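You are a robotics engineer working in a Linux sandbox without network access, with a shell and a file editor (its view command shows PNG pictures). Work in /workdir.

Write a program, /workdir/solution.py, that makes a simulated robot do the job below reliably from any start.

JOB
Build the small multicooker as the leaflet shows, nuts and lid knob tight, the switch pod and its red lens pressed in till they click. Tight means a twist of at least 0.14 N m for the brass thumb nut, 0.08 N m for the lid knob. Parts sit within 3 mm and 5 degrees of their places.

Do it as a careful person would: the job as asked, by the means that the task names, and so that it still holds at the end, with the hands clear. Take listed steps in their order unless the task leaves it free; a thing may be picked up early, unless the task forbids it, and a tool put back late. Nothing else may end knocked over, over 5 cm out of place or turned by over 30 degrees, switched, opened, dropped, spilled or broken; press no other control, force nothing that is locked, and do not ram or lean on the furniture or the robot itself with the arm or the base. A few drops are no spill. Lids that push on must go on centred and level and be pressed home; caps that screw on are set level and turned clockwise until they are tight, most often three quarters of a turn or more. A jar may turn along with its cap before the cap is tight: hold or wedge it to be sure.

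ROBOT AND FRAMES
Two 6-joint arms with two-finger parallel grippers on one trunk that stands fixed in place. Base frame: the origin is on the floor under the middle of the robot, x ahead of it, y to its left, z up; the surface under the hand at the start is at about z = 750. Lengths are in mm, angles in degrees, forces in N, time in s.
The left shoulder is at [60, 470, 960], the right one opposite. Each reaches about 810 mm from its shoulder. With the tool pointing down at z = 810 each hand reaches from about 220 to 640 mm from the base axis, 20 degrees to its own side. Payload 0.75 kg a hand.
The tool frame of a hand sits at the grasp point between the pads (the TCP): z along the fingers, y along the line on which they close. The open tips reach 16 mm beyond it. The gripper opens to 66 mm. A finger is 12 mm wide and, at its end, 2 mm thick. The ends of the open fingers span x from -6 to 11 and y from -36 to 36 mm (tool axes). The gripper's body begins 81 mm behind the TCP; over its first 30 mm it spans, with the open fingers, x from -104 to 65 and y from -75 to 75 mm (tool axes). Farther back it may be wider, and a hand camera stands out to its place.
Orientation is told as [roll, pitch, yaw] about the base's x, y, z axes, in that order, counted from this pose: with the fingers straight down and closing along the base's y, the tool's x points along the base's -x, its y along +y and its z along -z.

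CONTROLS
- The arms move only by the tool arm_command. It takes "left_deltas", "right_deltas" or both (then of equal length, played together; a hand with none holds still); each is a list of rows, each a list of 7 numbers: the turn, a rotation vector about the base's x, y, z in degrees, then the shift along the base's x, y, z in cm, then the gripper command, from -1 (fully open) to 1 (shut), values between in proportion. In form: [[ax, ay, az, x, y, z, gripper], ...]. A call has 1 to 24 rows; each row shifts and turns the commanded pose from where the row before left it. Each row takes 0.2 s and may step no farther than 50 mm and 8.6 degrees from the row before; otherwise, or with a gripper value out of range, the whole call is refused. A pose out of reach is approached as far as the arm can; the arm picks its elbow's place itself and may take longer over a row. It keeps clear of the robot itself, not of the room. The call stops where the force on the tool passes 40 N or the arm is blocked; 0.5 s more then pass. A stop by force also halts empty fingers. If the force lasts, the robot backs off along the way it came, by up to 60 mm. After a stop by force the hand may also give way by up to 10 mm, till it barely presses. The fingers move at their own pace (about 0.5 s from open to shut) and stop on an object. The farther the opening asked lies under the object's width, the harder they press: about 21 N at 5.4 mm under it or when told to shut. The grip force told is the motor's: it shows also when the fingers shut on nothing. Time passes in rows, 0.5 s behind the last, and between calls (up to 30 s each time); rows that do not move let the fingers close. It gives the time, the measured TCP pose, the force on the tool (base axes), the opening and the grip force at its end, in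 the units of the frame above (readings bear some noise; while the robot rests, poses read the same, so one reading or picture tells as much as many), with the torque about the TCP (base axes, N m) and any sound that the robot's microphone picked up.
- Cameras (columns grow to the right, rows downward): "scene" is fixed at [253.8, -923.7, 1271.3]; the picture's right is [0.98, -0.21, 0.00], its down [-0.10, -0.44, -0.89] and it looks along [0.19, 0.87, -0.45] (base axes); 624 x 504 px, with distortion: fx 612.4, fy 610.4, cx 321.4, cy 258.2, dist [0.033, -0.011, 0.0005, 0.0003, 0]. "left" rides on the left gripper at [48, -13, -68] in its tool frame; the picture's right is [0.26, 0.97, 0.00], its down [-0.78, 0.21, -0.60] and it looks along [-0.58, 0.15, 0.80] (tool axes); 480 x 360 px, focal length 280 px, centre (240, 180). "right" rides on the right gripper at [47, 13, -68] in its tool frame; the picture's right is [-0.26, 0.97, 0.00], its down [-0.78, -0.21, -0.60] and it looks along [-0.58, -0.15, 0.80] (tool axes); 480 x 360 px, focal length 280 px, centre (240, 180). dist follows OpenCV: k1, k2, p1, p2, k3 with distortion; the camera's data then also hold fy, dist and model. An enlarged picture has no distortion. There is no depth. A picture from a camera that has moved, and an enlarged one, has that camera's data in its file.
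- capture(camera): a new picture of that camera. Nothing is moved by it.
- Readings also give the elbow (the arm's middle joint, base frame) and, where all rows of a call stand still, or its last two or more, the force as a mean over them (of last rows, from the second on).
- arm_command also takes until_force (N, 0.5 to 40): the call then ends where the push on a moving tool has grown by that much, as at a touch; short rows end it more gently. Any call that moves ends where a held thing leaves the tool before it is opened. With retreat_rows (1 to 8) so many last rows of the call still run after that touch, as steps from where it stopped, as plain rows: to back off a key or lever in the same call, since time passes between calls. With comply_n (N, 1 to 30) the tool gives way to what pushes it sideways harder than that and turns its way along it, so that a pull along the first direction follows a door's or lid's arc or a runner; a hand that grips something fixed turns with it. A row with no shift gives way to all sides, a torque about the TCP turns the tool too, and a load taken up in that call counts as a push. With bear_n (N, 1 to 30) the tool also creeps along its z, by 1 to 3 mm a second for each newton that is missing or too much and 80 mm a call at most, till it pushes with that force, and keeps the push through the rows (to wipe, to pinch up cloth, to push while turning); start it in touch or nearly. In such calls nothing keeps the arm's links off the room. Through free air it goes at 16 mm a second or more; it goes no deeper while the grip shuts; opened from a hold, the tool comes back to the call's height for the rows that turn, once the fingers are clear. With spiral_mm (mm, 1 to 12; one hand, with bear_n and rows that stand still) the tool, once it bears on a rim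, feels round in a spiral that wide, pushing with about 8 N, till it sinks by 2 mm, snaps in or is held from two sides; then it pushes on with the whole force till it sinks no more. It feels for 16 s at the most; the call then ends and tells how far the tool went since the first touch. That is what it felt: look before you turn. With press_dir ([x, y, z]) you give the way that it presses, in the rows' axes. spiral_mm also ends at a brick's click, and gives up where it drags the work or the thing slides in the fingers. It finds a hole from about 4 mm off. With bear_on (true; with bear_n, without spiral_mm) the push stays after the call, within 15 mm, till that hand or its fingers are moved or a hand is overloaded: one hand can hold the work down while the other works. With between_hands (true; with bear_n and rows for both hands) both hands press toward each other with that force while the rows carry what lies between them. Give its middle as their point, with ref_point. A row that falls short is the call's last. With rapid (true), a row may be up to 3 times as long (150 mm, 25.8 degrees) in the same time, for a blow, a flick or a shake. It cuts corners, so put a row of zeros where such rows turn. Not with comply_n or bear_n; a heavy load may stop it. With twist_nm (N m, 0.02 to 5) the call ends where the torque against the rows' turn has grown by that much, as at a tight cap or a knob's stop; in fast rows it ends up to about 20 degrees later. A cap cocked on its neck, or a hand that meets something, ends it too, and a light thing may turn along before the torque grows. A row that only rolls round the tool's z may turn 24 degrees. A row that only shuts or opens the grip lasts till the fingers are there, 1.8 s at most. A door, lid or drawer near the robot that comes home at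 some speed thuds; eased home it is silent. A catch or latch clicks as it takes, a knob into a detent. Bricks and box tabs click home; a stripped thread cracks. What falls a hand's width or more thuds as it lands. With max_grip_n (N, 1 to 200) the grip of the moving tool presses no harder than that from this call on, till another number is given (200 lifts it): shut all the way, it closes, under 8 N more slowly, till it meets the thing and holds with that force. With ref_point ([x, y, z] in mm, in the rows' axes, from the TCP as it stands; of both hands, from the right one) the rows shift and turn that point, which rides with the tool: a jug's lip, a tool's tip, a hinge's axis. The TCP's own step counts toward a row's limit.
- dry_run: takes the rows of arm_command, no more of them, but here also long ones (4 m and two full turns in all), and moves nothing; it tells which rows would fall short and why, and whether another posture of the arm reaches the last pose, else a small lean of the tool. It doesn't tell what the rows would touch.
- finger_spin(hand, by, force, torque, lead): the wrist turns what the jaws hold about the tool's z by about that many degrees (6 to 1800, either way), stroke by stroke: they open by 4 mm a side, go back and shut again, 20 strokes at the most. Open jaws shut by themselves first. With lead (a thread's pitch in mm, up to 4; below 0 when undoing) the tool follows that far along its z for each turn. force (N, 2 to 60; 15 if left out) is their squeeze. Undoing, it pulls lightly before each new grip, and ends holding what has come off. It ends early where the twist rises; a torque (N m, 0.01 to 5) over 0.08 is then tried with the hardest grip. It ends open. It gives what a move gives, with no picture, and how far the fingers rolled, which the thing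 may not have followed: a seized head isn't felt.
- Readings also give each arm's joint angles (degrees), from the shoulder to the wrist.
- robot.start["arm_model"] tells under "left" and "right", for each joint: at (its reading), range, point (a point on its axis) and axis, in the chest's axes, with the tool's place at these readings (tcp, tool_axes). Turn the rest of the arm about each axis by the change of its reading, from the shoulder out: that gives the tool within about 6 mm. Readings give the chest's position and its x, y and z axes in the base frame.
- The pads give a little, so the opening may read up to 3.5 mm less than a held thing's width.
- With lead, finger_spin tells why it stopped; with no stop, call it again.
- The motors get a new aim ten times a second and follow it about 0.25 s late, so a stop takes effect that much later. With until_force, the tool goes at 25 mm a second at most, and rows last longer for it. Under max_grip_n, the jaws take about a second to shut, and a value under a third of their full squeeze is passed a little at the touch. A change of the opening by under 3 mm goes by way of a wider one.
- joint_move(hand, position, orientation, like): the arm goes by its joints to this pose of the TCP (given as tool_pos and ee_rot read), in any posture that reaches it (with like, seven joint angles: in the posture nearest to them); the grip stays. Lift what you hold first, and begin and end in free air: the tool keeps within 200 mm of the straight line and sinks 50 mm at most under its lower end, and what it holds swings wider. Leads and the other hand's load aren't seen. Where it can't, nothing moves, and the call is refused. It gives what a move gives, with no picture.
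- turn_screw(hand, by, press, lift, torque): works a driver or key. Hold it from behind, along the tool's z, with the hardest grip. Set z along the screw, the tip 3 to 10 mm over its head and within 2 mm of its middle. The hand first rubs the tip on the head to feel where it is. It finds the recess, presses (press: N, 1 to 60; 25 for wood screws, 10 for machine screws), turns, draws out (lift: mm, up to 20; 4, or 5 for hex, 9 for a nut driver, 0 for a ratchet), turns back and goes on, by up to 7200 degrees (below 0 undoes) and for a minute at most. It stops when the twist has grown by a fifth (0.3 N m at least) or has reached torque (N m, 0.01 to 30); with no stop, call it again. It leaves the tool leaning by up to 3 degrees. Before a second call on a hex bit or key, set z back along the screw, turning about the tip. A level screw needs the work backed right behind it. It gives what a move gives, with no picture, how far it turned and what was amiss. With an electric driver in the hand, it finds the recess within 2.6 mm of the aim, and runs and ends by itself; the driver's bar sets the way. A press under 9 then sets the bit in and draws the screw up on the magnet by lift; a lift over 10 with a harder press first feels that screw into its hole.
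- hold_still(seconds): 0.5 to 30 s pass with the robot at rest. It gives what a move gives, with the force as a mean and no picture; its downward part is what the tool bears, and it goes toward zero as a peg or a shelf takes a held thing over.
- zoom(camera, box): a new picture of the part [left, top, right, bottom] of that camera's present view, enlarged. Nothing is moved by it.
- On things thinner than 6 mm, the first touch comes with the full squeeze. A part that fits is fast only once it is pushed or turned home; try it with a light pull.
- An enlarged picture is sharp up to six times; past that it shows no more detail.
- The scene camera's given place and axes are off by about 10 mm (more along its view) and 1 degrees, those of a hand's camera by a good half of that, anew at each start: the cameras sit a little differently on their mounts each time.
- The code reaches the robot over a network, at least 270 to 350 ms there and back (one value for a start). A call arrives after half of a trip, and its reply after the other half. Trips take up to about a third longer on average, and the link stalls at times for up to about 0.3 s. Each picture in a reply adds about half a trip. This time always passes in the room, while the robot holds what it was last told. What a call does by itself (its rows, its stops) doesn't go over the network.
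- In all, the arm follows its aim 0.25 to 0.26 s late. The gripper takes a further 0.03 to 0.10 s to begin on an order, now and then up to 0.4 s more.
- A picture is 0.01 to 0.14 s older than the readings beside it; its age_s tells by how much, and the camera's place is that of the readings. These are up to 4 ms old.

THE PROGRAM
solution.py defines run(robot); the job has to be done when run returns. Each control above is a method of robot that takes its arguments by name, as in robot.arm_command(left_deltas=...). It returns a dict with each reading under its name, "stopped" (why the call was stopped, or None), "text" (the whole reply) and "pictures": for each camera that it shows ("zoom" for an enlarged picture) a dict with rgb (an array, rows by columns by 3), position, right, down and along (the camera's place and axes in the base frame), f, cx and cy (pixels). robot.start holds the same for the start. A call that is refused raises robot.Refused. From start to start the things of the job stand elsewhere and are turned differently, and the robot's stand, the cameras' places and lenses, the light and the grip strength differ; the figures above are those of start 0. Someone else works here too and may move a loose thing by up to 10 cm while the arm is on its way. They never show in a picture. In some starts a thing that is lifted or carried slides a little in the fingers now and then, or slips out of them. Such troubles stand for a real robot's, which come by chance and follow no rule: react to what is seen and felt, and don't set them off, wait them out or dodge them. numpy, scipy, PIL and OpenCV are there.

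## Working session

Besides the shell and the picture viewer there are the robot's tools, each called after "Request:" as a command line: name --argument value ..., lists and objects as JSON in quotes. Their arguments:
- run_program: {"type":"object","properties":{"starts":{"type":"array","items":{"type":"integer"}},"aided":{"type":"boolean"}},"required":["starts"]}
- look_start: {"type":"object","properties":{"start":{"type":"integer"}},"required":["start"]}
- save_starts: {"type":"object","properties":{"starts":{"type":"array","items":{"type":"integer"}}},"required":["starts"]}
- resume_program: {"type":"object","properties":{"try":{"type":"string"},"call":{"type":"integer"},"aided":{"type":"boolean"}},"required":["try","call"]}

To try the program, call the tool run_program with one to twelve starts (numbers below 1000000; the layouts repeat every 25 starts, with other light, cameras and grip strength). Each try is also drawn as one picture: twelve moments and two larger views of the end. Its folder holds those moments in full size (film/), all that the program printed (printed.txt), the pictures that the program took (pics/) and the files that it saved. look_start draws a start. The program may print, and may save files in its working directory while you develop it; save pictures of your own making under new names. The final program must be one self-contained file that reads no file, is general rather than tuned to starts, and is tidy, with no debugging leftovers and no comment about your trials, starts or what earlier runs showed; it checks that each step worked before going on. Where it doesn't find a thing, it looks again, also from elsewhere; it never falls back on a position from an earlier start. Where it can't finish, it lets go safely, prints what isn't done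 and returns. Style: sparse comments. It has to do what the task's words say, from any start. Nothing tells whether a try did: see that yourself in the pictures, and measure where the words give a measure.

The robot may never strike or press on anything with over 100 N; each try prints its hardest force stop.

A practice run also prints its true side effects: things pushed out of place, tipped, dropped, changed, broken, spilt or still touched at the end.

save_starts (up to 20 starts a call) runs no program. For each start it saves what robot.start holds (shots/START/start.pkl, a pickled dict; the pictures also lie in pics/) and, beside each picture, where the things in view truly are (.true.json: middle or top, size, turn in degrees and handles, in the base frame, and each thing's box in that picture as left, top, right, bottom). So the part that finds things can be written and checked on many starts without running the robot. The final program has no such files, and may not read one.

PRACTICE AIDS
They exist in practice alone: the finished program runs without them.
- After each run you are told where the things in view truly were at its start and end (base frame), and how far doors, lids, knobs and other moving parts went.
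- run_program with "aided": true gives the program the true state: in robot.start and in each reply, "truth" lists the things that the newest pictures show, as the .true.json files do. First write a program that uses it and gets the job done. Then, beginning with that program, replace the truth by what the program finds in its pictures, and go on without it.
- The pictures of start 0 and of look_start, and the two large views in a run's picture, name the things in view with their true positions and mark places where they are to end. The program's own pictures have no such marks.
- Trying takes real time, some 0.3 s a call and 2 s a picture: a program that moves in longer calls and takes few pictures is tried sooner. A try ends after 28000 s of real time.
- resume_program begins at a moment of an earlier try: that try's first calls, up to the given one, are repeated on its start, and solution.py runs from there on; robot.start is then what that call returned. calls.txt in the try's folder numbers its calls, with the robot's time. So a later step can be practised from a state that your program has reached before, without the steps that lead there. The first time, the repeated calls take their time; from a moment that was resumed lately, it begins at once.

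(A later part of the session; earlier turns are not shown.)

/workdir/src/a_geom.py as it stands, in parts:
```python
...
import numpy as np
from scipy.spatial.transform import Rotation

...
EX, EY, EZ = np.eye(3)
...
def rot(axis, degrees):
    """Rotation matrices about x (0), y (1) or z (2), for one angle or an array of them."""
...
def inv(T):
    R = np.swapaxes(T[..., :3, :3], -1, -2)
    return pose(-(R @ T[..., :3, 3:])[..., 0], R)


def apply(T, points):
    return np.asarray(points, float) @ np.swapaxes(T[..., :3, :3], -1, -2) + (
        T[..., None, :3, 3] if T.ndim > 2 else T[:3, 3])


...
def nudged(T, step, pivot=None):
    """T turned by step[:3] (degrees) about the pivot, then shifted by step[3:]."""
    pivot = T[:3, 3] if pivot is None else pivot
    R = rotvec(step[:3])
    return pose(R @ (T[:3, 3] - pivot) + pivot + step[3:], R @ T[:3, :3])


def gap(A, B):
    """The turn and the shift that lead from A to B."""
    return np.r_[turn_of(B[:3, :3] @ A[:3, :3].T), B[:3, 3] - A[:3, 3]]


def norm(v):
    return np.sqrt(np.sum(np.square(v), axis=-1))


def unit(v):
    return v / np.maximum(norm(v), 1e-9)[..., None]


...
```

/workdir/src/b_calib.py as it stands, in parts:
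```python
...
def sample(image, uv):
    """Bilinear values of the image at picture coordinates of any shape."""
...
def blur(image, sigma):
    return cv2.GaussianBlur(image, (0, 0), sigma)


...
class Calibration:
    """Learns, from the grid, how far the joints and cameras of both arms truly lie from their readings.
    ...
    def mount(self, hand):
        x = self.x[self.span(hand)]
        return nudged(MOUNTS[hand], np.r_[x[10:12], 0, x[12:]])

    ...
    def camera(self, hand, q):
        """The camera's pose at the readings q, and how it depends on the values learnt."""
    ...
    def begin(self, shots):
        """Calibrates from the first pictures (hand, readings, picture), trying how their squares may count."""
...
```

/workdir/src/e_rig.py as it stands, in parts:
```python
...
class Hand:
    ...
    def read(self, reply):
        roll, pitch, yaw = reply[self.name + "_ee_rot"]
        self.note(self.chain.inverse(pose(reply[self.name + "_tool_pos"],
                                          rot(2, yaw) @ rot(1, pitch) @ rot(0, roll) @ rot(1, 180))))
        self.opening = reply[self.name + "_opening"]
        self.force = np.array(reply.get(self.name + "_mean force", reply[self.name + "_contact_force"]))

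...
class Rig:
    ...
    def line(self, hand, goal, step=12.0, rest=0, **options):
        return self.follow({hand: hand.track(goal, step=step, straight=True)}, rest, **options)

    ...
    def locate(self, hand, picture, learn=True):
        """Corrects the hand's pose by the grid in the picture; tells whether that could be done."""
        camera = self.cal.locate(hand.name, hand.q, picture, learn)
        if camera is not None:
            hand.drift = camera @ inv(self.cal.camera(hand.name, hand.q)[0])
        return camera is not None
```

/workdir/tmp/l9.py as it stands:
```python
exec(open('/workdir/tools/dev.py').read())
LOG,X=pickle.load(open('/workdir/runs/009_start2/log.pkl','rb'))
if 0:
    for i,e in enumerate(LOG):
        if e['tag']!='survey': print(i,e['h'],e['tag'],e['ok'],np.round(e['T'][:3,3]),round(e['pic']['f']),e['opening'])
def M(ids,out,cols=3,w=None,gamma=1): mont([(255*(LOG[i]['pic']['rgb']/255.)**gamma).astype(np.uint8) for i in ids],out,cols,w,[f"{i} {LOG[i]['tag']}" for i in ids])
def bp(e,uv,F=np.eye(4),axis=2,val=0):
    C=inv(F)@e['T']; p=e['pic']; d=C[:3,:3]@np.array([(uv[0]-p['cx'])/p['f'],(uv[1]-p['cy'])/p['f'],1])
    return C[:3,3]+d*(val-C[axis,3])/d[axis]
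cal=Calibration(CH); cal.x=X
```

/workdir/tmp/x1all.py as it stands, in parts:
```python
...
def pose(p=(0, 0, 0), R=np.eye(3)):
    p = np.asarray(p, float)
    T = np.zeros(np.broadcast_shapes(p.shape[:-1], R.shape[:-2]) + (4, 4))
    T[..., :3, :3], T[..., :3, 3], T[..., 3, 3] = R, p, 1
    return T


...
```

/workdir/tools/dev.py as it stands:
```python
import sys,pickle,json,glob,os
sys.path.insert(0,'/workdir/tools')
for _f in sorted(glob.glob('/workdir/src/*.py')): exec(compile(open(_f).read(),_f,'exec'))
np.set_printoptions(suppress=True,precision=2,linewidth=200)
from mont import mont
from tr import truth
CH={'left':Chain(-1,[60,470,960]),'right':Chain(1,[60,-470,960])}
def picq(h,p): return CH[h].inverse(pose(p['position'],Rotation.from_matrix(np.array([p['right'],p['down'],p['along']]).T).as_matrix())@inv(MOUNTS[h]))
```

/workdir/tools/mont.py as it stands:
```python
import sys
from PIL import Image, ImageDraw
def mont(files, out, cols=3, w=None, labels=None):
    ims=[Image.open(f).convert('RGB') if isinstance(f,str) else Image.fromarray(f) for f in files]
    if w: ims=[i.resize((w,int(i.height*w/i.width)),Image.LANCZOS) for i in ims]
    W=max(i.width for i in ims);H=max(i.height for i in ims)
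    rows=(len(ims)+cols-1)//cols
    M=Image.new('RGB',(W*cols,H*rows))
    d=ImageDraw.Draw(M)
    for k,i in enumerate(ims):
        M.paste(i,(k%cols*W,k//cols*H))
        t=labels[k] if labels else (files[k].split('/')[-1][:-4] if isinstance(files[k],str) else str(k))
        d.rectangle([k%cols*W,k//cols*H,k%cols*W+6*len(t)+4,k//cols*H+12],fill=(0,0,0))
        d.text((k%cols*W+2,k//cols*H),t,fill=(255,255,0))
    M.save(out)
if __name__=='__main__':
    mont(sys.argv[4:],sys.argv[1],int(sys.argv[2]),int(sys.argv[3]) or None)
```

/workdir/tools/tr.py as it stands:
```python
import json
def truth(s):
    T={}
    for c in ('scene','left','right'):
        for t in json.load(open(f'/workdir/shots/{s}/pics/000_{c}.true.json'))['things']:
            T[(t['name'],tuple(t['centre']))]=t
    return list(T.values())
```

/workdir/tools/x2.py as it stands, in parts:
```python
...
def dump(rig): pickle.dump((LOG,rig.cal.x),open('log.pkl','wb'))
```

```bash
cd /workdir
sed -i 's/^from scipy.spatial.transform import Rotation/from scipy.spatial import ConvexHull\nfrom scipy.spatial.transform import Rotation/' src/a_geom.py
cat > src/c_solids.py <<'E'


# ---------------------------------------------------------------- solids

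def ring_points(radius, z, count):
    a = np.radians((np.arange(count) + 0.5) * 360 / count)
    return np.c_[radius * np.cos(a), radius * np.sin(a), np.full(count, z)]


class Turned:
    """A piece with the cross-section `profile` (radius, height; anticlockwise) about an upright axis.

    A corner given with a third number is rounded by that radius.
    """

    def __init__(self, colour, profile, at=(0, 0), creases=True):
        self.colour, self.at = colour, np.r_[at, 0.0]
        corners, sharp = [], []
        for before, corner, after in zip(profile[-1:] + profile[:-1], profile, profile[1:] + profile[:1]):
            p = np.array(corner[:2], float)
            a, b = unit(np.array(before[:2]) - p), unit(np.array(after[:2]) - p)
            if len(corner) == 3:
                corners += [p + corner[2] * a, p + 0.29 * corner[2] * (a + b), p + corner[2] * b]
                sharp += [False, creases, False]
            else:
                corners.append(p)
                sharp.append(creases and a @ b > -0.85)
        self.start = np.array(corners)
        self.run = np.roll(self.start, -1, 0) - self.start
        self.normal = unit(self.run[:, ::-1] * [1, -1])
        self.faces = 2 * self.start[:, 0] + self.run[:, 0] > 0
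        low, high, radius = self.start[:, 1].min(), self.start[:, 1].max(), self.start[:, 0].max()
        self.centre, self.radius = self.at + EZ * (low + high) / 2, np.hypot(radius, (high - low) / 2)
        self.spacing = np.clip(radius / 6, 0.8, 4)
        edges, skin = [], []
        for k, (r, z) in enumerate(self.start):
            if r > 0:
                count = int(2 * np.pi * r / self.spacing) + 4
                out = ring_points(1, 0, count)
                sides = [out * n[0] + EZ * n[1] for n in self.normal[[k - 1, k]]]
                edges.append(np.c_[self.at + ring_points(r, z, count), np.cross(EZ, out) * 2 * np.pi * r / count,
                                   sides[0], sides[1], np.full(count, sharp[k])])
            for r, z in self.stations(k, 2 * self.spacing) if self.faces[k] and norm(self.run[k]) > 1.5 else ():
                count = int(np.pi * r / self.spacing) + 3
                skin.append(np.c_[self.at + ring_points(r, z, count),
                                  ring_points(self.normal[k, 0], self.normal[k, 1], count)])
        self.edges, self.skin = np.vstack(edges), np.vstack(skin)
        self.flanks = np.array([np.r_[p, self.run[k] / len(ps), self.normal[k]] for k in np.nonzero(self.faces)[0]
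                                for ps in [self.stations(k, self.spacing)] for p in ps if abs(self.normal[k, 0]) > 0.1])

    def stations(self, k, spacing):
        count = int(norm(self.run[k]) / spacing) + 1
        return self.start[k] + self.run[k] * ((np.arange(count) + 0.5) / count)[:, None]

    def limbs(self, eye):
        """Where the sight grazes the curved faces: points, their runs and normals."""
        e = eye - self.at
        r, z, dr, dz, nr, nz = self.flanks.T
        cosine = (r + (z - e[2]) * nz / nr) / max(norm(e[:2]), 1e-6)
        found = []
        for sign in (1, -1):
            a = np.arctan2(e[1], e[0]) + sign * np.arccos(np.clip(cosine, -1, 1))
            c, s = np.cos(a), np.sin(a)
            found.append(np.c_[r * c + self.at[0], r * s + self.at[1], z, dr * c, dr * s, dz,
                               nr * c, nr * s, nz][(np.abs(cosine) < 1) & (nr > 0)])
        return np.vstack(found)

    def blocks(self, points, eye):
        p, d = (points - self.at)[:, None], (eye - points)[:, None]
        (r0, z0), (dr, dz) = self.start[self.faces].T, self.run[self.faces].T
        dz = np.where(np.abs(dz) < 0.01, 0.01, dz)
        u, v = r0 + (p[..., 2] - z0) * dr / dz, d[..., 2] * dr / dz
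        a = np.sum(d[..., :2] ** 2, -1) - v * v
        b = np.sum(d[..., :2] * p[..., :2], -1) - u * v
        square = b * b - a * (np.sum(p[..., :2] ** 2, -1) - u * u)
        t = (-b + np.array([1, -1])[:, None, None] * np.sqrt(np.abs(square))) / (a + 1e-12)
        share = (p[..., 2] + t * d[..., 2] - z0) / dz
        return np.any((square > 0) & (t > 0) & (t < 1) & (share >= 0) & (share <= 1), axis=(0, 2))

    def distance(self, points):
        p = points - self.at
        r, z = norm(p[:, :2])[:, None] - self.start[:, 0], p[:, 2:] - self.start[:, 1]
        dr, dz = self.run.T
        t = np.clip((r * dr + z * dz) / (dr * dr + dz * dz + 1e-9), 0, 1)
        nearest = np.sqrt(((r - t * dr) ** 2 + (z - t * dz) ** 2)[:, self.faces].min(1))
        crossings = ((z < 0) != (z < dz)) & (r < dr * z / np.where(dz == 0, 1, dz))
        return np.where(crossings.sum(1) % 2, -nearest, nearest)


class Block:
    """A convex piece with flat sides, given by its corners."""

    def __init__(self, colour, corners, creases=True):
        self.colour, self.corners = colour, np.asarray(corners, float)
        hull = ConvexHull(self.corners)
        self.planes = np.unique(hull.equations.round(5), axis=0)
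        self.low, self.high = self.corners.min(0), self.corners.max(0)
        self.centre, self.radius = (self.low + self.high) / 2, norm(self.high - self.low) / 2
        spacing = np.clip(self.radius / 12, 1, 2.5)
        edges, skin = [], []
        for k, (face, others) in enumerate(zip(hull.simplices, hull.neighbors)):
            normal, ends = hull.equations[k, :3], self.corners[face]
            for i, other in enumerate(others):
                a, b, beside = ends[i - 1], ends[i - 2], hull.equations[other, :3]
                count = int(norm(b - a) / spacing) + 1
                if other > k and normal @ beside < 0.9999:
                    edges += [np.r_[a + (b - a) * (j + 0.5) / count, (b - a) / count, normal, beside,
                                    creases and normal @ beside < 0.85] for j in range(count)]
            count = int(norm(np.cross(ends[1] - ends[0], ends[2] - ends[0])) / (10 * spacing ** 2) + 0.7)
            for j in range(count):
                u, v = np.sqrt((j + 0.5) / count), (0.5 + 0.618 * j) % 1
                skin.append(np.r_[np.array([1 - u, u * v, u * (1 - v)]) @ ends, normal])
        self.edges, self.skin = np.array(edges), np.reshape(skin, (-1, 6))

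    def limbs(self, eye):
        return np.zeros((0, 9))

    def blocks(self, points, eye):
        height = points @ self.planes[:, :3].T + self.planes[:, 3]
        rate = (eye - points) @ self.planes[:, :3].T + 1e-12
        t = -height / rate
        return np.where(rate < 0, t, 0).max(1).clip(0) < np.where(rate > 0, t, 1).min(1).clip(None, 1)

    def distance(self, points):
        outside = norm(np.maximum(np.maximum(self.low - points, points - self.high), 0))
        height = (points @ self.planes[:, :3].T + self.planes[:, 3]).max(1)
        return np.where(outside > 0, np.maximum(outside, height), height)


def box(colour, xs, ys, zs, turn=0.0, creases=True):
    return Block(colour, np.array(list(itertools.product(xs, ys, zs))) @ rot(2, turn).T, creases)


def walls(colour, xs, ys, zs, thickness):
    """The four walls of an open box with these outer measures."""
    inner = (ys[0] + thickness, ys[1] - thickness)
    return [box(colour, (xs[0], xs[0] + thickness), ys, zs), box(colour, (xs[1] - thickness, xs[1]), ys, zs),
            box(colour, xs, (ys[0], inner[0]), zs), box(colour, xs, (inner[1], ys[1]), zs)]


class Shape:
    """A rigid union of pieces."""

    def __init__(self, *pieces):
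        self.pieces = pieces
        edges = np.vstack([p.edges for p in pieces])
        self.points = np.vstack([edges[:, :3]] + [p.skin[:, :3] for p in pieces])
        self.centre = (self.points.min(0) + self.points.max(0)) / 2
        self.radius = norm(self.points - self.centre).max()
        open_air = [self.distance(edges[:, :3] + 0.15 * (a * edges[:, 6:9] + b * edges[:, 9:12])) > 0
                    for a, b in ((1, 1), (1, -1), (-1, 1))]
        self.edges = edges[open_air[0] & (open_air[1] | open_air[2]) | (edges[:, 12] == 0)]
        self.skin = np.vstack([p.skin for p in pieces])
        self.colours = np.concatenate([np.full(len(p.skin), p.colour) for p in pieces])

    def distance(self, points, within=np.inf):
        """Signed distances of the points; those over `within` may be told as that."""
        found = np.full(len(points), float(within))
        for piece in self.pieces:
            near = np.nonzero(norm(points - piece.centre) < piece.radius + within)[0]
            if len(near):
                found[near] = np.minimum(found[near], piece.distance(points[near]))
        return found

    def blocks(self, points, eye):
        """Which of the points this shape hides from the eye."""
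        hidden, sight = np.zeros(len(points), bool), unit(points - eye)
        for piece in self.pieces:
            along = sight @ (piece.centre - eye)
            near = np.nonzero(~hidden & (np.sum((piece.centre - eye) ** 2) - along ** 2 < piece.radius ** 2))[0]
            if len(near):
                hidden[near] = piece.blocks(points[near], eye)
        return hidden

    def lines(self, eye):
        """The edges and limbs that show from the eye: points, their runs and points just off the surface."""
        e = self.edges
        facing = [np.sum((eye - e[:, :3]) * e[:, k:k + 3], 1) > 0 for k in (6, 9)]
        e = e[(facing[0] != facing[1]) | (facing[0] & (e[:, 12] > 0))]
        found = np.vstack([np.c_[e[:, :6], unit(e[:, 6:9] + e[:, 9:12])]] + [p.limbs(eye) for p in self.pieces])
        found[:, 6:] = found[:, :3] + 0.25 * found[:, 6:]
        return found[~self.blocks(found[:, 6:], eye)]
E
cat > src/d_view.py <<'E'


# ---------------------------------------------------------------- fitting shapes to pictures

class View:
    """A picture, the pose of its camera and the shapes (with poses) that may hide things in it."""

    def __init__(self, picture, camera, screens=()):
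        self.rgb = picture["rgb"].astype(np.float32)
        self.f, self.middle = picture["f"], np.array([picture["cx"], picture["cy"]])
        self.camera, self.screens = camera, list(screens)
        self.gy, self.gx = np.gradient(blur(self.rgb, 0.8), axis=(0, 1))
        self.faint = 1.2 + 0.012 * blur(self.rgb.mean(2), 2.0)
        self.fields = {}

    def project(self, points):
        p = apply(inv(self.camera), points)
        return p[..., :2] * (self.f / np.maximum(p[..., 2:], 1.0)) + self.middle

    def rays(self, uv):
        return np.concatenate([(uv - self.middle) / self.f, np.ones(uv.shape[:-1] + (1,))], -1) @ self.camera[:3, :3].T

    def on_plane(self, uv, z):
        d = self.rays(uv)
        return self.camera[:3, 3] + d * ((z - self.camera[2, 3]) / np.minimum(d[..., 2], -1e-3))[..., None]

    def frames(self, uv, border=3):
        return np.all((uv > border) & (uv < np.array(self.rgb.shape[1::-1]) - border), -1)

    def shows(self, points, others=()):
        shown = self.frames(self.project(points))
        for shape, T in self.screens + list(others):
            index = np.nonzero(shown)[0]
            back = inv(T)
            shown[index] = ~shape.blocks(apply(back, points[index]), apply(back, self.camera[:3, 3]))
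        return shown

    def lines(self, shape, T, others=()):
        """Points and runs, in the shape's frame, of those of its lines that this picture shows."""
        found = shape.lines(apply(inv(T), self.camera[:3, 3]))
        return found[self.shows(apply(T, found[:, 6:]), others), :6]

    def scale(self, point):
        return self.f / max((point - self.camera[:3, 3]) @ self.camera[:3, 2], 20.0)

    def field(self, level):
        """Harmonics of the edges' directions, spread over about 2 ** level pixels."""
        if level not in self.fields:
            a, b = np.sum(self.gx ** 2 - self.gy ** 2, 2), np.sum(2 * self.gx * self.gy, 2)
            size, angle = np.hypot(a, b), np.arctan2(b, a)
            rows, cols = np.indices(size.shape)
            at, across = np.dstack([cols, rows]) + 0.5, np.dstack([np.cos(angle / 2), np.sin(angle / 2)])
            crest = (size >= sample(size, at + across)) & (size >= sample(size, at - across))
            strength = crest * size / (size + (2 * self.faint) ** 2)
            waves = np.dstack([wave(k * angle) * strength for k in (1, 2) for wave in (np.cos, np.sin)])
            for k in range(5):
                self.fields[k] = blur(waves.astype(np.float32), 2.0 ** k) * (1.25 * 2 ** k)
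        return self.fields[level]

    def support(self, lines, poses, level):
        """For each of the poses, the length of the lines that lies on edges, and their whole length."""
        uv = self.project(apply(poses, lines[:, :3]))
        run = self.project(apply(poses, lines[:, :3] + lines[:, 3:6])) - uv
        angle, length = 2 * np.arctan2(run[..., 0], -run[..., 1]), norm(run)
        waves = sample(self.field(level), uv)
        agree = sum(waves[..., i] * wave(k * angle) for i, (k, wave) in enumerate(itertools.product((1, 2), (np.cos, np.sin))))
        return np.sum(np.minimum(agree, 1) * length * self.frames(uv), -1), length.sum(-1)

    def probe(self, lines, T, pivot, reach):
        """Looks across the lines for edges: the edges' offsets and strengths, how the lines move with T, their lengths."""
        points = apply(T, lines[:, :3])
        uv = self.project(points)
        run = self.project(apply(T, lines[:, :3] + lines[:, 3:6])) - uv
        across = unit(run)[:, ::-1] * [1, -1]
        steps = np.arange(-np.ceil(reach) - 1, np.ceil(reach) + 1.1, 0.7)
        at = uv[:, None] + steps[:, None] * across[:, None]
        gx, gy, (nx, ny) = sample(self.gx, at), sample(self.gy, at), across.T[:, :, None, None]
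        size, askew = norm(gx * nx + gy * ny), norm(gx * ny - gy * nx)
        low, mid, high = size[:, :-2], size[:, 1:-1], size[:, 2:]
        crest = (mid > low) & (mid >= high) & (askew[:, 1:-1] < 0.5 * mid)
        offsets = steps[1:-1] + 0.35 * (low - high) / np.minimum(low - 2 * mid + high, -1e-6) * crest
        strength = crest * mid / sample(self.faint, uv)[:, None]
        best = np.argsort(-strength, 1)[:, :5]
        local = apply(inv(self.camera), points)
        slope = np.c_[across, -np.sum(across * local[:, :2], 1) / local[:, 2]] * (self.f / local[:, 2:]) @ self.camera[:3, :3].T
        return (np.take_along_axis(offsets, best, 1), np.take_along_axis(strength, best, 1),
                np.c_[np.radians(np.cross(points - pivot, slope)), slope], norm(run))


class Fit:
    """A pose found for a shape, its covariance, the share of its lines that lie on edges and their length in pixels."""

    def __init__(self, T, spread, share, length):
        self.T, self.spread, self.share, self.length = T, spread, share, length


def refine(shape, views, T, guess, spread, others=(), reach=1.5):
    """Draws the pose T onto the edges within `reach` mm, held by the covariance `spread` about `guess`."""
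    prior, info, share, length = np.linalg.inv(spread), np.zeros((6, 6)), 0.0, 0.0
    for wide in (reach, reach / 2, 0.0):
        parts = []
        for view in views:
            lines, scale = view.lines(shape, T, others), view.scale(apply(T, shape.centre))
            if len(lines) > 3:
                floor = np.hypot(0.55, 0.1 * scale)
                width = min(max(0.6 * wide * scale, floor), 12)
                parts.append(view.probe(lines, T, T[:3, 3], 2.5 * width) + (np.tile([width, floor], (len(lines), 1)),))
        if not parts:
            return Fit(T, spread, 0.0, 0.0)
        offsets, strength, J, lengths, widths = (np.concatenate(p) for p in zip(*parts))
        clear = strength ** 2 / (strength ** 2 + 2)
        appeal = clear * np.sqrt(strength / (strength.max(1, keepdims=True) + 1e-6))
        weight = np.minimum(lengths / (6 * widths[:, 1]), 1)
        step, off = np.zeros(6), gap(guess, T)
        for shrink in (1, 1, 0.8, 0.6, 0.5, 0.5):
            width = np.maximum(widths[:, 0] * shrink, widths[:, 1])
            miss = offsets - (J @ step)[:, None]
            near = np.exp(-0.5 * (miss / width[:, None]) ** 2)
            belief = appeal * near / (np.sum(appeal * near, 1, keepdims=True) + 0.15) * (weight / width ** 2)[:, None]
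            info = J.T @ (J * belief.sum(1)[:, None])
            step += np.linalg.solve(info + prior, J.T @ np.sum(belief * miss, 1) - prior @ (off + step))
        T = nudged(T, step)
        hit = np.max(clear * np.exp(-0.25 * (miss / widths[:, 1:]) ** 2), 1)
        share, length = np.sum(hit * lengths) / lengths.sum(), lengths.sum()
    return Fit(T, np.linalg.inv(info + prior), share, length)


def spread_of(turn, shift, R=np.eye(3)):
    """A pose's covariance from its turns and shifts about and along the axes R."""
    axes = np.kron(np.eye(2), R)
    return axes @ np.diag(np.square(np.r_[np.broadcast_to(turn, 3), np.broadcast_to(shift, 3)])) @ axes.T
E
cat > tools/draw.py <<'E'
def overlay(view,items,others=(),k=2,gamma=0.8,crop=None):
    im=cv2.resize((255*(view.rgb/255)**gamma).astype(np.uint8),None,fx=k,fy=k,interpolation=cv2.INTER_CUBIC)
    cols=[(255,0,0),(255,255,0),(255,0,255),(0,255,255),(255,128,0)]
    for n,(sh,T) in enumerate(items):
        L=view.lines(sh,T,list(others)+[it for m,it in enumerate(items) if m!=n])
        a=view.project(apply(T,L[:,:3]-0.15*L[:,3:6]))*k-.5; b=view.project(apply(T,L[:,:3]+0.15*L[:,3:6]))*k-.5
        for p,q in zip(a,b): cv2.line(im,tuple((p*16).astype(int).tolist()),tuple((q*16).astype(int).tolist()),cols[n%5],1,cv2.LINE_AA,4)
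    if crop is not None:
        c=view.project(np.array(crop[0]))*k; w,h=crop[1]*k,crop[1]*k*3//4
        x0=int(np.clip(c[0]-w//2,0,im.shape[1]-w)); y0=int(np.clip(c[1]-h//2,0,im.shape[0]-h)); im=im[y0:y0+h,x0:x0+w]
    return np.ascontiguousarray(im)
E
echo "exec(open('/workdir/tools/draw.py').read())" >> tools/dev.py
cat > tmp/a.py <<'E'
exec(open('/workdir/tmp/l9.py').read())
def circ(i,pts,z):
    P=np.array([bp(LOG[i],u,val=z)[:2] for u in pts]); A=np.c_[2*P,np.ones(len(P))]; s=np.linalg.lstsq(A,(P**2).sum(1),rcond=None)[0]
    return np.r_[s[:2],np.sqrt(s[2]+s[0]**2+s[1]**2)]
def ray(i,u):
    return LOG[i]['T'][:3,3],unit(bp(LOG[i],u,val=0)-LOG[i]['T'][:3,3])
def tri(*obs):
    A=np.zeros((3,3));b=np.zeros(3)
    for i,u in obs:
        o,d=ray(i,u); Mx=np.eye(3)-np.outer(d,d); A+=Mx;b+=Mx@o
    return np.linalg.solve(A,b)
print('ring top',tri((27,(191,156)),(29,(348,327))))
for z in (775,778,781): print(z,circ(27,[(65,156),(318,156),(191,49),(191,262)],z),circ(27,[(79,156),(304,156),(191,62),(191,251)],z))
for z in (772,775,808): print('post',z,bp(LOG[29],(171,88),val=z),bp(LOG[29],(136,262),val=z),bp(LOG[31],(287,60),val=z),bp(LOG[31],(268,252),val=z))
# socket corners: 33 (0,360), 35 (480,360), 37 (960,360)
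print('sock',tri((33,(315,55)),(35,(302,112))),tri((33,(256,303)),(35,(234,247))),tri((33,(96,266)),(35,(102,217))),tri((33,(148,18)),(35,(122,75))))
print('key',tri((33,(358,131)),(35,(330,200))),tri((33,(322,260)),(35,(292,248))))
E
python3 tmp/a.py
```

```text
ring top [390.74  79.86 785.51]
775 [395.59  74.11  17.04] [395.54  74.17  15.14]
778 [394.32  75.59  16.63] [394.27  75.65  14.78]
781 [393.05  77.08  16.23] [393.    77.13  14.42]
post 772 [356.26 124.16 772.  ] [349.89  66.19 772.  ] [369.64 137.62 772.  ] [417.78 130.28 772.  ]
post 775 [356.72 128.24 775.  ] [350.54  72.   775.  ] [366.25 138.1  775.  ] [412.94 130.98 775.  ]
post 808 [361.75 173.12 808.  ] [357.67 135.92 808.  ] [328.93 143.39 808.  ] [359.77 138.69 808.  ]
sock [299.92 107.69 780.05] [299.2   55.13 784.25] [265.18  55.85 784.58] [264.82 106.15 781.07]
key [310.75  94.04 789.35] [310.61  67.3  787.48]
```

```bash
cd /workdir && cat >> tmp/l9.py <<'E'
def VW(i,screens=()): return View(LOG[i]['pic'],LOG[i]['T'],screens)
def amap(views,T,rs,zs,n=120):
    a=np.linspace(0,2*np.pi,n,endpoint=False); A=np.zeros((len(zs),len(rs))); W=0*A
    for v in views:
      for k,z in enumerate(zs):
        P=np.stack([np.outer(rs,np.cos(a)),np.outer(rs,np.sin(a)),np.full((len(rs),n),z)],-1)
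        uv=v.project(apply(T,P)); t=unit(v.project(apply(T,P+0.1*np.c_[-np.sin(a),np.cos(a),0*a]))-uv)
        gx,gy=sample(v.gx,uv),sample(v.gy,uv); gn=norm(gx*t[...,1:]-gy*t[...,:1]); gt=norm(gx*t[...,:1]+gy*t[...,1:])
        s=np.maximum(gn-2*gt,0)/sample(v.faint,uv); ok=v.frames(uv)
        A[k]+=(np.log1p(s)*ok).sum(1); W[k]+=ok.sum(1)
    return A/np.maximum(W,0.3*W.max())
def showmap(A,rs,zs,k=4,lab='',prof=None):
    from scipy.ndimage import maximum_filter
    im=cv2.applyColorMap((255*(A/A.max())**1.5).astype(np.uint8)[::-1],cv2.COLORMAP_INFERNO)[...,::-1]
    im=np.ascontiguousarray(cv2.resize(im,None,fx=k,fy=k,interpolation=cv2.INTER_CUBIC))
    pk=np.argwhere((A==maximum_filter(A,7))&(A>0.3*A.max())); pk=sorted(pk,key=lambda p:-A[tuple(p)])[:10]
    for i,j in pk: cv2.putText(im,f'{rs[j]:.1f},{zs[i]:.1f}',(int(j*k)-25,int((len(zs)-i)*k)-8),0,0.4,(120,255,255),1)
    print(lab,[(round(rs[j],2),round(zs[i],2),round(A[i,j],2)) for i,j in pk])
    return im
def circles(*rz): return Shape(*[Turned(0,[(r-.01,z-.01),(r,z-.01),(r,z),(r-.01,z)]) for r,z in rz])
E
cat > tmp/a.py <<'E'
exec(open('/workdir/tmp/l9.py').read())
L6=pickle.load(open('runs/006_start2/log.pkl','rb'))
print(type(L6),len(L6),L6[0].keys() if isinstance(L6[0],dict) else type(L6[0]))
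es=[]
for e in L6:
    h=e['h']; p=e['pic']; q=picq(h,p); C=cal.locate(h,q,p,False) if cal.P is not None else None
    es.append(dict(h=h,q=q,pic=p))
cal2=Calibration(CH); print(cal2.begin([(e['h'],e['q'],e['pic']) for e in es]))
for e in es: e['T']=cal2.locate(e['h'],e['q'],e['pic'],False)
es=[e for e in es if e['T'] is not None]
print(cal2.x[30:],X[30:])
pickle.dump((es,cal2.x),open('tmp/l6.pkl','wb'))
vs=[View(e['pic'],e['T']) for e in es]
vs=[v for v in vs if v.frames(v.project(np.array([395,79,770.])),30)]
print(len(vs))
mont([v.rgb.astype(np.uint8) for v in vs[:12]],'tmp/m1.png',4,360)
E
python3 tmp/a.py
```

```text
<class 'list'> 44 dict_keys(['h', 'pic', 'rd'])
{'left': 22, 'right': 22}
[ -8.28 -10.12] [ -5.09 -11.17]
19
```

```bash
cd /workdir && cat > tmp/a.py <<'E'
exec(open('/workdir/tmp/l9.py').read())
es,x6=pickle.load(open('tmp/l6.pkl','rb'))
vs=[View(e['pic'],e['T']) for e in es]
vs=[v for v in vs if v.frames(v.project(np.array([395,79,770.])),30)]
from scipy.optimize import minimize
def f(p):
    return -amap(vs,pose([p[0],p[1],762]),np.array([p[2]]),np.array([p[3]]),200)[0,0]
best=min(((f([x,y,75,z]),x,y,z) for x in np.arange(386,402,2.) for y in np.arange(74,86,2.) for z in (16,20)))
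print(best)
r=minimize(f,[best[1],best[2],75,best[3]],method='Nelder-Mead',options=dict(xatol=.05,initial_simplex=np.array([best[1],best[2],75,best[3]])+np.r_[np.zeros((1,4)),np.eye(4)])); print(r.x,r.fun)
T=pose([r.x[0],r.x[1],762])
rs=np.arange(62,92,.2); zs=np.arange(-2,28,.2)
a=showmap(amap(vs,T,rs,zs),rs,zs)
rs=np.arange(2,32,.2)
b=showmap(amap(vs,T,rs,zs),rs,zs)
mont([a,b],'tmp/m1.png',2)
E
python3 tmp/a.py
```

```text
(np.float64(-1.6289168567147085), np.float64(388.0), np.float64(82.0), 20)
[387.38  80.95  76.24  20.62] -2.0988599448386056
 [(np.float64(78.0), np.float64(24.0), np.float64(2.15)), (np.float64(76.2), np.float64(20.6), np.float64(2.1)), (np.float64(86.0), np.float64(19.0), np.float64(2.07)), (np.float64(79.4), np.float64(17.6), np.float64(1.84)), (np.float64(80.4), np.float64(21.0), np.float64(1.68)), (np.float64(83.8), np.float64(13.0), np.float64(1.56)), (np.float64(85.4), np.float64(10.0), np.float64(1.55)), (np.float64(79.0), np.float64(27.4), np.float64(1.37)), (np.float64(81.0), np.float64(26.2), np.float64(1.25)), (np.float64(83.6), np.float64(-0.0), np.float64(1.02))]
 [(np.float64(14.4), np.float64(23.4), np.float64(2.34)), (np.float64(12.2), np.float64(20.4), np.float64(2.07)), (np.float64(14.6), np.float64(17.2), np.float64(1.94)), (np.float64(15.8), np.float64(20.4), np.float64(1.86))]
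```

View /workdir/tmp/m1.png

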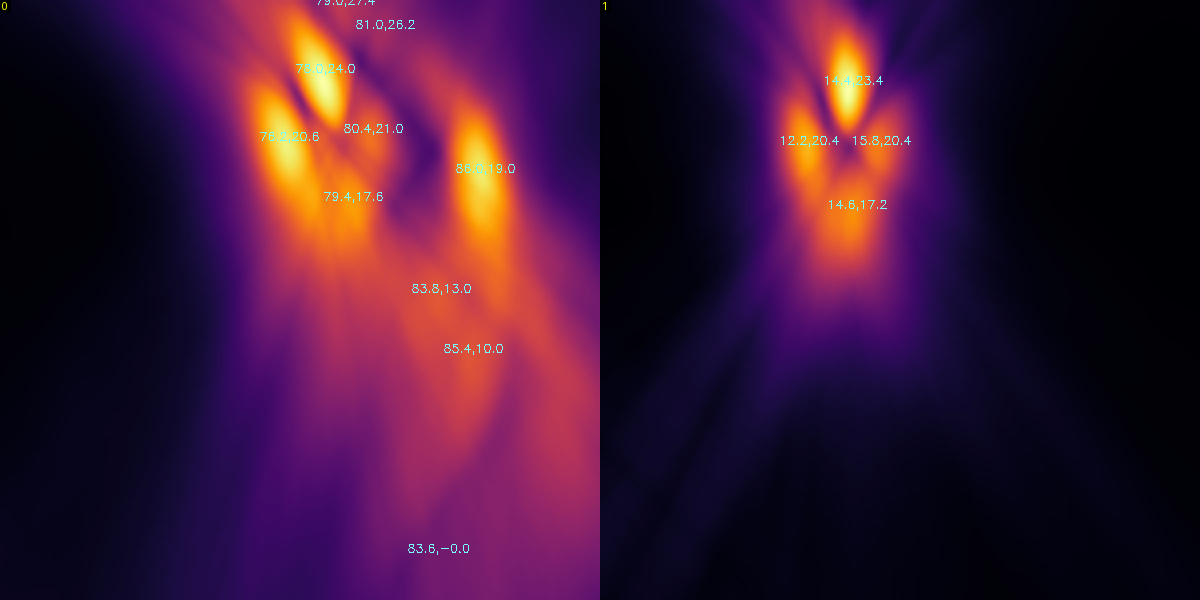

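```bash
cd /workdir && cat > tools/tune.py <<'E'
import inspect
from scipy.spatial import cKDTree
def coarse(shape,views,T,spread,n=1500,level=None,others=()):
    rng=np.random.default_rng(0); L=np.linalg.cholesky(spread+1e-9*np.eye(6))
    lines=[v.lines(shape,T,others) for v in views]
    for sc in (1,.5,.25):
        st=rng.normal(size=(n,6))@L.T*sc; st[0]=0
        P=pose(T[:3,3]+st[:,3:],Rotation.from_rotvec(st[:,:3],degrees=True).as_matrix()@T[:3,:3])
        s=0
        for v,l in zip(views,lines):
            if len(l)<3: continue
            lv=int(np.clip(np.round(np.log2(0.3*sc*np.sqrt(np.diag(spread)[3:].max())*v.scale(T[:3,3]))),0,4))
            a,b=v.support(l[::max(1,len(l)//200)],P,lv); s=s+a/b
        T=P[np.argmax(s)]
    return T
def tune(make,views,Ts,spreads,fixed=(),its=6,sig=1.0,others=None,start=None):
    par={k:p.default for k,p in inspect.signature(make).parameters.items()}; par.update(start or {}); p0=dict(par); names=[k for k in par if k not in fixed]
    G=list(Ts); Ts=list(Ts); n=len(names)
    for it in range(its):
        sh=make(**par); per=[make(**{**par,k:par[k]+.25}) for k in names]; rows=[]
        for k,v in enumerate(views):
            T=Ts[k]; L=v.lines(sh,T); sc=v.scale(apply(T,sh.centre)); fl=np.hypot(.55,.06*sc); w=min(max(fl,sc*[1,.7,.5,.3,.2,0][min(it,5)]),10)
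            if len(L)<4: continue
            off,st,J,ln=v.probe(L,T,T[:3,3],2.5*w); D=np.zeros((len(L),n))
            for j,s2 in enumerate(per):
                L2=s2.lines(apply(inv(T),v.camera[:3,3])); key=lambda l:np.c_[l[:,:3],np.abs(unit(l[:,3:6]))]
                d,i=cKDTree(key(L2)).query(key(L)); dd=L2[i,:3]-L[:,:3]; t=unit(unit(L[:,3:6])+unit(L2[i,3:6])*np.sign(np.sum(L[:,3:6]*L2[i,3:6],1))[:,None]); dd-=t*np.sum(dd*t,1)[:,None]
                D[:,j]=np.sum(J[:,3:]*(dd@T[:3,:3].T),1)/.25*(norm(dd)<.6)
            F=np.zeros((len(L),n+6*len(views))); F[:,:n]=D; F[:,n+6*k:n+6*k+6]=J
            rows.append((off,st,F,np.minimum(ln/(4*fl),1),np.tile([w,fl],(len(L),1))))
        off,st,F,wt,wd=(np.concatenate(p) for p in zip(*rows))
        from scipy.linalg import block_diag
        prior=block_diag(np.eye(n)/sig**2,*[np.linalg.inv(s) for s in spreads]); x0=np.r_[[par[k]-p0[k] for k in names],np.concatenate([gap(g,t) for g,t in zip(G,Ts)])]
        ap=st**2/(st**2+2)*np.sqrt(st/(st.max(1,keepdims=True)+1e-6)); x=np.zeros(len(x0))
        for s in (1,1,.8,.7):
            w=np.maximum(wd[:,0]*s,wd[:,1]); m=off-(F@x)[:,None]; nr=np.exp(-.5*(m/w[:,None])**2)
            b=ap*nr/((ap*nr).sum(1,keepdims=True)+.15)*(wt/w**2)[:,None]; H=F.T@(F*b.sum(1)[:,None])+prior
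            x+=np.linalg.solve(H,F.T@(b*m).sum(1)-prior@(x0+x))
        for j,k in enumerate(names): par[k]+=x[j]
        Ts=[nudged(T,x[n+6*k:n+6*k+6]) for k,T in enumerate(Ts)]
    sd=np.sqrt(np.diag(np.linalg.inv(H)))
    print(make.__name__,', '.join(f'{k}={par[k]:.2f}({sd[j]:.2f})' for j,k in enumerate(names)))
    return make(**par),Ts,par
def camspread(v,T,a=.3,s=.5):
    A=np.eye(6); r=T[:3,3]-v.camera[:3,3]; A[3:,:3]=np.radians(np.cross(np.eye(3),r)).T
    return A@spread_of(a,s)@A.T
E
echo "exec(open('/workdir/tools/tune.py').read())" >> tools/dev.py
cat > tmp/mods.py <<'E'
def finger(t0=-2.5,t1=7.0,tz=16.0,th=1.5,k1=15.6,k0=-17.,o=20.,b1=28.,bz=-51.,kz=-39.):
    xa=lambda z:t1+(k1-t1)*(z-tz)/(kz-tz); xb=lambda z:t0+(k0-t0)*(z-tz)/(-55-tz)
    return [[(t0,0,tz),(t1,0,tz),(t0,th,tz),(t1,th,tz),(xa(-30),o,-30),(xb(-30),o,-30),(xa(-55),0,-55),(k0,0,-55),(xa(-55),25,-55),(k0,25,-55)],
            [(x,y,z) for y in (0,25) for x,z in ((k1,kz),(b1-3,bz+5),(b1,bz),(b1,-62),(0,-62),(0,kz))]]
def fingers(opening,**k): return Shape(*[Block(0,(np.array(c)+[0,opening/2,0])*[1,s,1]) for c in finger(**k) for s in (1,-1)])
def base(R=87.,f=2.,zl=18.,uo=79.5,ui=77.,zu=24.,zf=18.,ri=13.,ro=15.,zr=24.,pr=62.,pz=46.,pw=3.,sx0=-135.,sx1=-100.,sy=28.,sz=22.,st=2.5,sf=10.,kx0=-86.,kx1=-79.,ky=13.5,kz=28.):
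    return Shape(Turned(0,[(0,0),(R,0,1),(R,zl,f),(uo,zl),(uo,zu),(ui,zu),(ui,zf),(ro,zf),(ro,zr),(ri,zr),(ri,zf),(0,zf)]),
      *[Turned(0,[(0,zf),(pw,zf),(pw,pz-1.2),(pw-1.2,pz),(0,pz)],(pr*np.cos(a),pr*np.sin(a))) for a in np.radians([0,120,240])],
      *walls(0,(sx0,sx1),(-sy,sy),(sf,sz),st),box(0,(sx0-.5,-80),(-sy-.5,sy+.5),(0,sf)),box(0,(kx0,kx1),(-ky,ky),(zl,kz)))
def spacer(R=7.5,f=.8,ri=3.5,c=1.2,h=14.): return Shape(Turned(0,[(ri,0,c),(R,0,f),(R,h,f),(ri,h,c)]))
def spring(R=11.6,ri=9.4,h=16.,t=1.6): return Shape(Turned(0,[(ri,0),(R,0),(R,t),(ri,t)]),Turned(0,[(ri,h-t),(R,h-t),(R,h),(ri,h)]))
def thermo(R=16.,f=1.,z0=10.,z1=23.,h=24.,rs=8.): return Shape(Turned(0,[(0,0),(rs,0),(rs,z0),(R,z0),(R,z1,f),(0,h)]))
def plate(R=46.,f=2.,ri=17.,fi=1.,h=14.,pr=62.,er=9.,eh=3.6,ez=4.,ew=7.,az=4.):
    return Shape(Turned(0,[(ri,0),(R,0),(R,h,f),(ri,h,fi)]),*[Turned(0,[(eh,0),(er,0),(er,ez),(eh,ez)],(pr*np.cos(a),pr*np.sin(a))) for a in np.radians([0,120,240])],*[box(0,(44,56),(-ew,ew),(0,az-.05),a) for a in (0,120,240)])
def shell(R=83.,ri=80.,Rt=84.5,rt=72.,h=88.,zb=81.,zi=82.,a0=85.,a1=112.,aw=21.,az=45.,ab=30.,b0=85.,b1=106.,bw=31.,bz=45.,bb=30.,t=2.5):
    return Shape(Turned(0,[(ri,0),(R,0),(R,zb),(Rt,zb),(Rt,h),(rt,h),(rt,zi),(ri,zi)]),*walls(0,(-aw,aw),(a0,a1),(ab,az),t),box(0,(-aw,aw),(82,a1),(ab-3,ab)),*walls(0,(-bw,bw),(-b1,-b0),(bb,bz),t),box(0,(-bw,bw),(-b1,-82),(bb-3,bb)))
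def paddle(w=23.,t=4.,z1=40.,z2=60.,hw=8.,h=135.,ht=4.):
    return Shape(Block(0,[(x*s,y,z) for s in (1,-1) for y in (-t,t) for x,z in ((w-6,0),(w,8),(w,z1),(hw,z2))]),Block(0,[(x*s,y,z) for s in (1,-1) for y in (-ht,ht) for x,z in ((hw,z2),(hw,h-4),(hw-4,h))]))
def nut(R=9.7,Rt=8.8,c=1.,ri=3.,rc=4.,h=18.): return Shape(Turned(0,[(rc,0),(Rt,0),(R,c),(R,h-c),(Rt,h),(rc,h),(ri,h-1),(ri,1)]))
def lens(R=7.,z1=16.,r2=6.,z2=18.5,r3=3.5,z3=20.4,h=21.): return Shape(Turned(0,[(0,0),(R,0,.6),(R,z1),(r2,z2),(r3,z3),(0,h)]))
def pod(w=25.,x0=-15.,x1=15.,z=40.,ro=9.,ri=7.2,h=46.,sx=-20.,sw=12.,s0=16.,s1=23.,rx=0.):
    return Shape(box(0,(x0,x1),(-w,w),(0,z)),Turned(0,[(ri,z),(ro,z),(ro,h),(ri,h)],(rx,0)),box(0,(sx,x0),(-sw,sw),(s0,s1)))
def knob(R=16.6,Rt=15.,z0=12.,z1=23.5,h=25.,rs=11.): return Shape(Turned(0,[(3,0),(rs,0),(rs,z0),(R,z0),(R,z1),(Rt,h),(0,h),(0,8),(3,8)]))
def pot(r0=38.,r1=52.,r2=62.,r3=68.,R=71.5,h=76.,t=2.5):
    return Shape(Turned(0,[(0,0),(r0,0),(r1,10),(r2,25),(r3,45),(R,h),(R-t,h),(r3-t,45),(r2-t,26),(r1-t,12),(r0-1,2.5),(0,2.5)]))
def lid(R=75.,z0=2.,z1=11.,z2=18.,z3=21.,rb=11.,zb=32.,h=41.,pw=3.):
    return Shape(Turned(0,[(0,0),(R,0),(R,z0),(57,z1),(33,z2),(rb,z3),(rb,zb),(pw,zb),(pw,h-1),(pw-1,h),(0,h)]))
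E
cat > tmp/a.py <<'E'
exec(open('/workdir/tmp/l9.py').read()); exec(open('tmp/mods.py').read())
FS=fingers(66)
def V(i): e=LOG[i]; return VW(i,[(FS,e['T']@inv(cal.mount(e['h'])))])
ims=[]
sh=base(); T0=pose([391,80,762])
vs=[V(i) for i in (26,27,28,29,30,31,32,33,34,35,36,37)]
Ts=[];S=[]
for k in range(0,12,2):
    sp=camspread(vs[k],T0,.5,1.5)+spread_of([0,0,.5],[1,1,0])
    T=coarse(sh,[vs[k]],T0,sp); f=refine(sh,[vs[k]],T,T0,sp); print(k,gap(T0,f.T),f.share); Ts+=[f.T]*2; S+=[sp]*2
ims=[overlay(v,[(sh,T)],k=1) for v,T in zip(vs,Ts)]
mont(ims,'tmp/m1.png',4)
E
time python3 tmp/a.py
```

```text
0 [-0.91 -0.28  1.26  0.15 -0.09  0.62] 0.546015866682139
2 [ 0.11  0.   -2.09  0.01 -2.06  0.53] 0.5465483081265025
4 [ 1.48 -1.03  0.79  4.14  1.92 -1.1 ] 0.48500879560614185
6 [ 0.33 -1.35 -0.47  0.79  1.21 -2.68] 0.47962228324232054
8 [-0.61 -0.02 -2.46  1.44 -3.63 -0.09] 0.45682615851937786
10 [-0.79 -1.11 -0.43  0.13 -0.14  0.27] 0.4568244293754709
real	0m9.417s
user	0m7.273s
sys	0m0.724s
```

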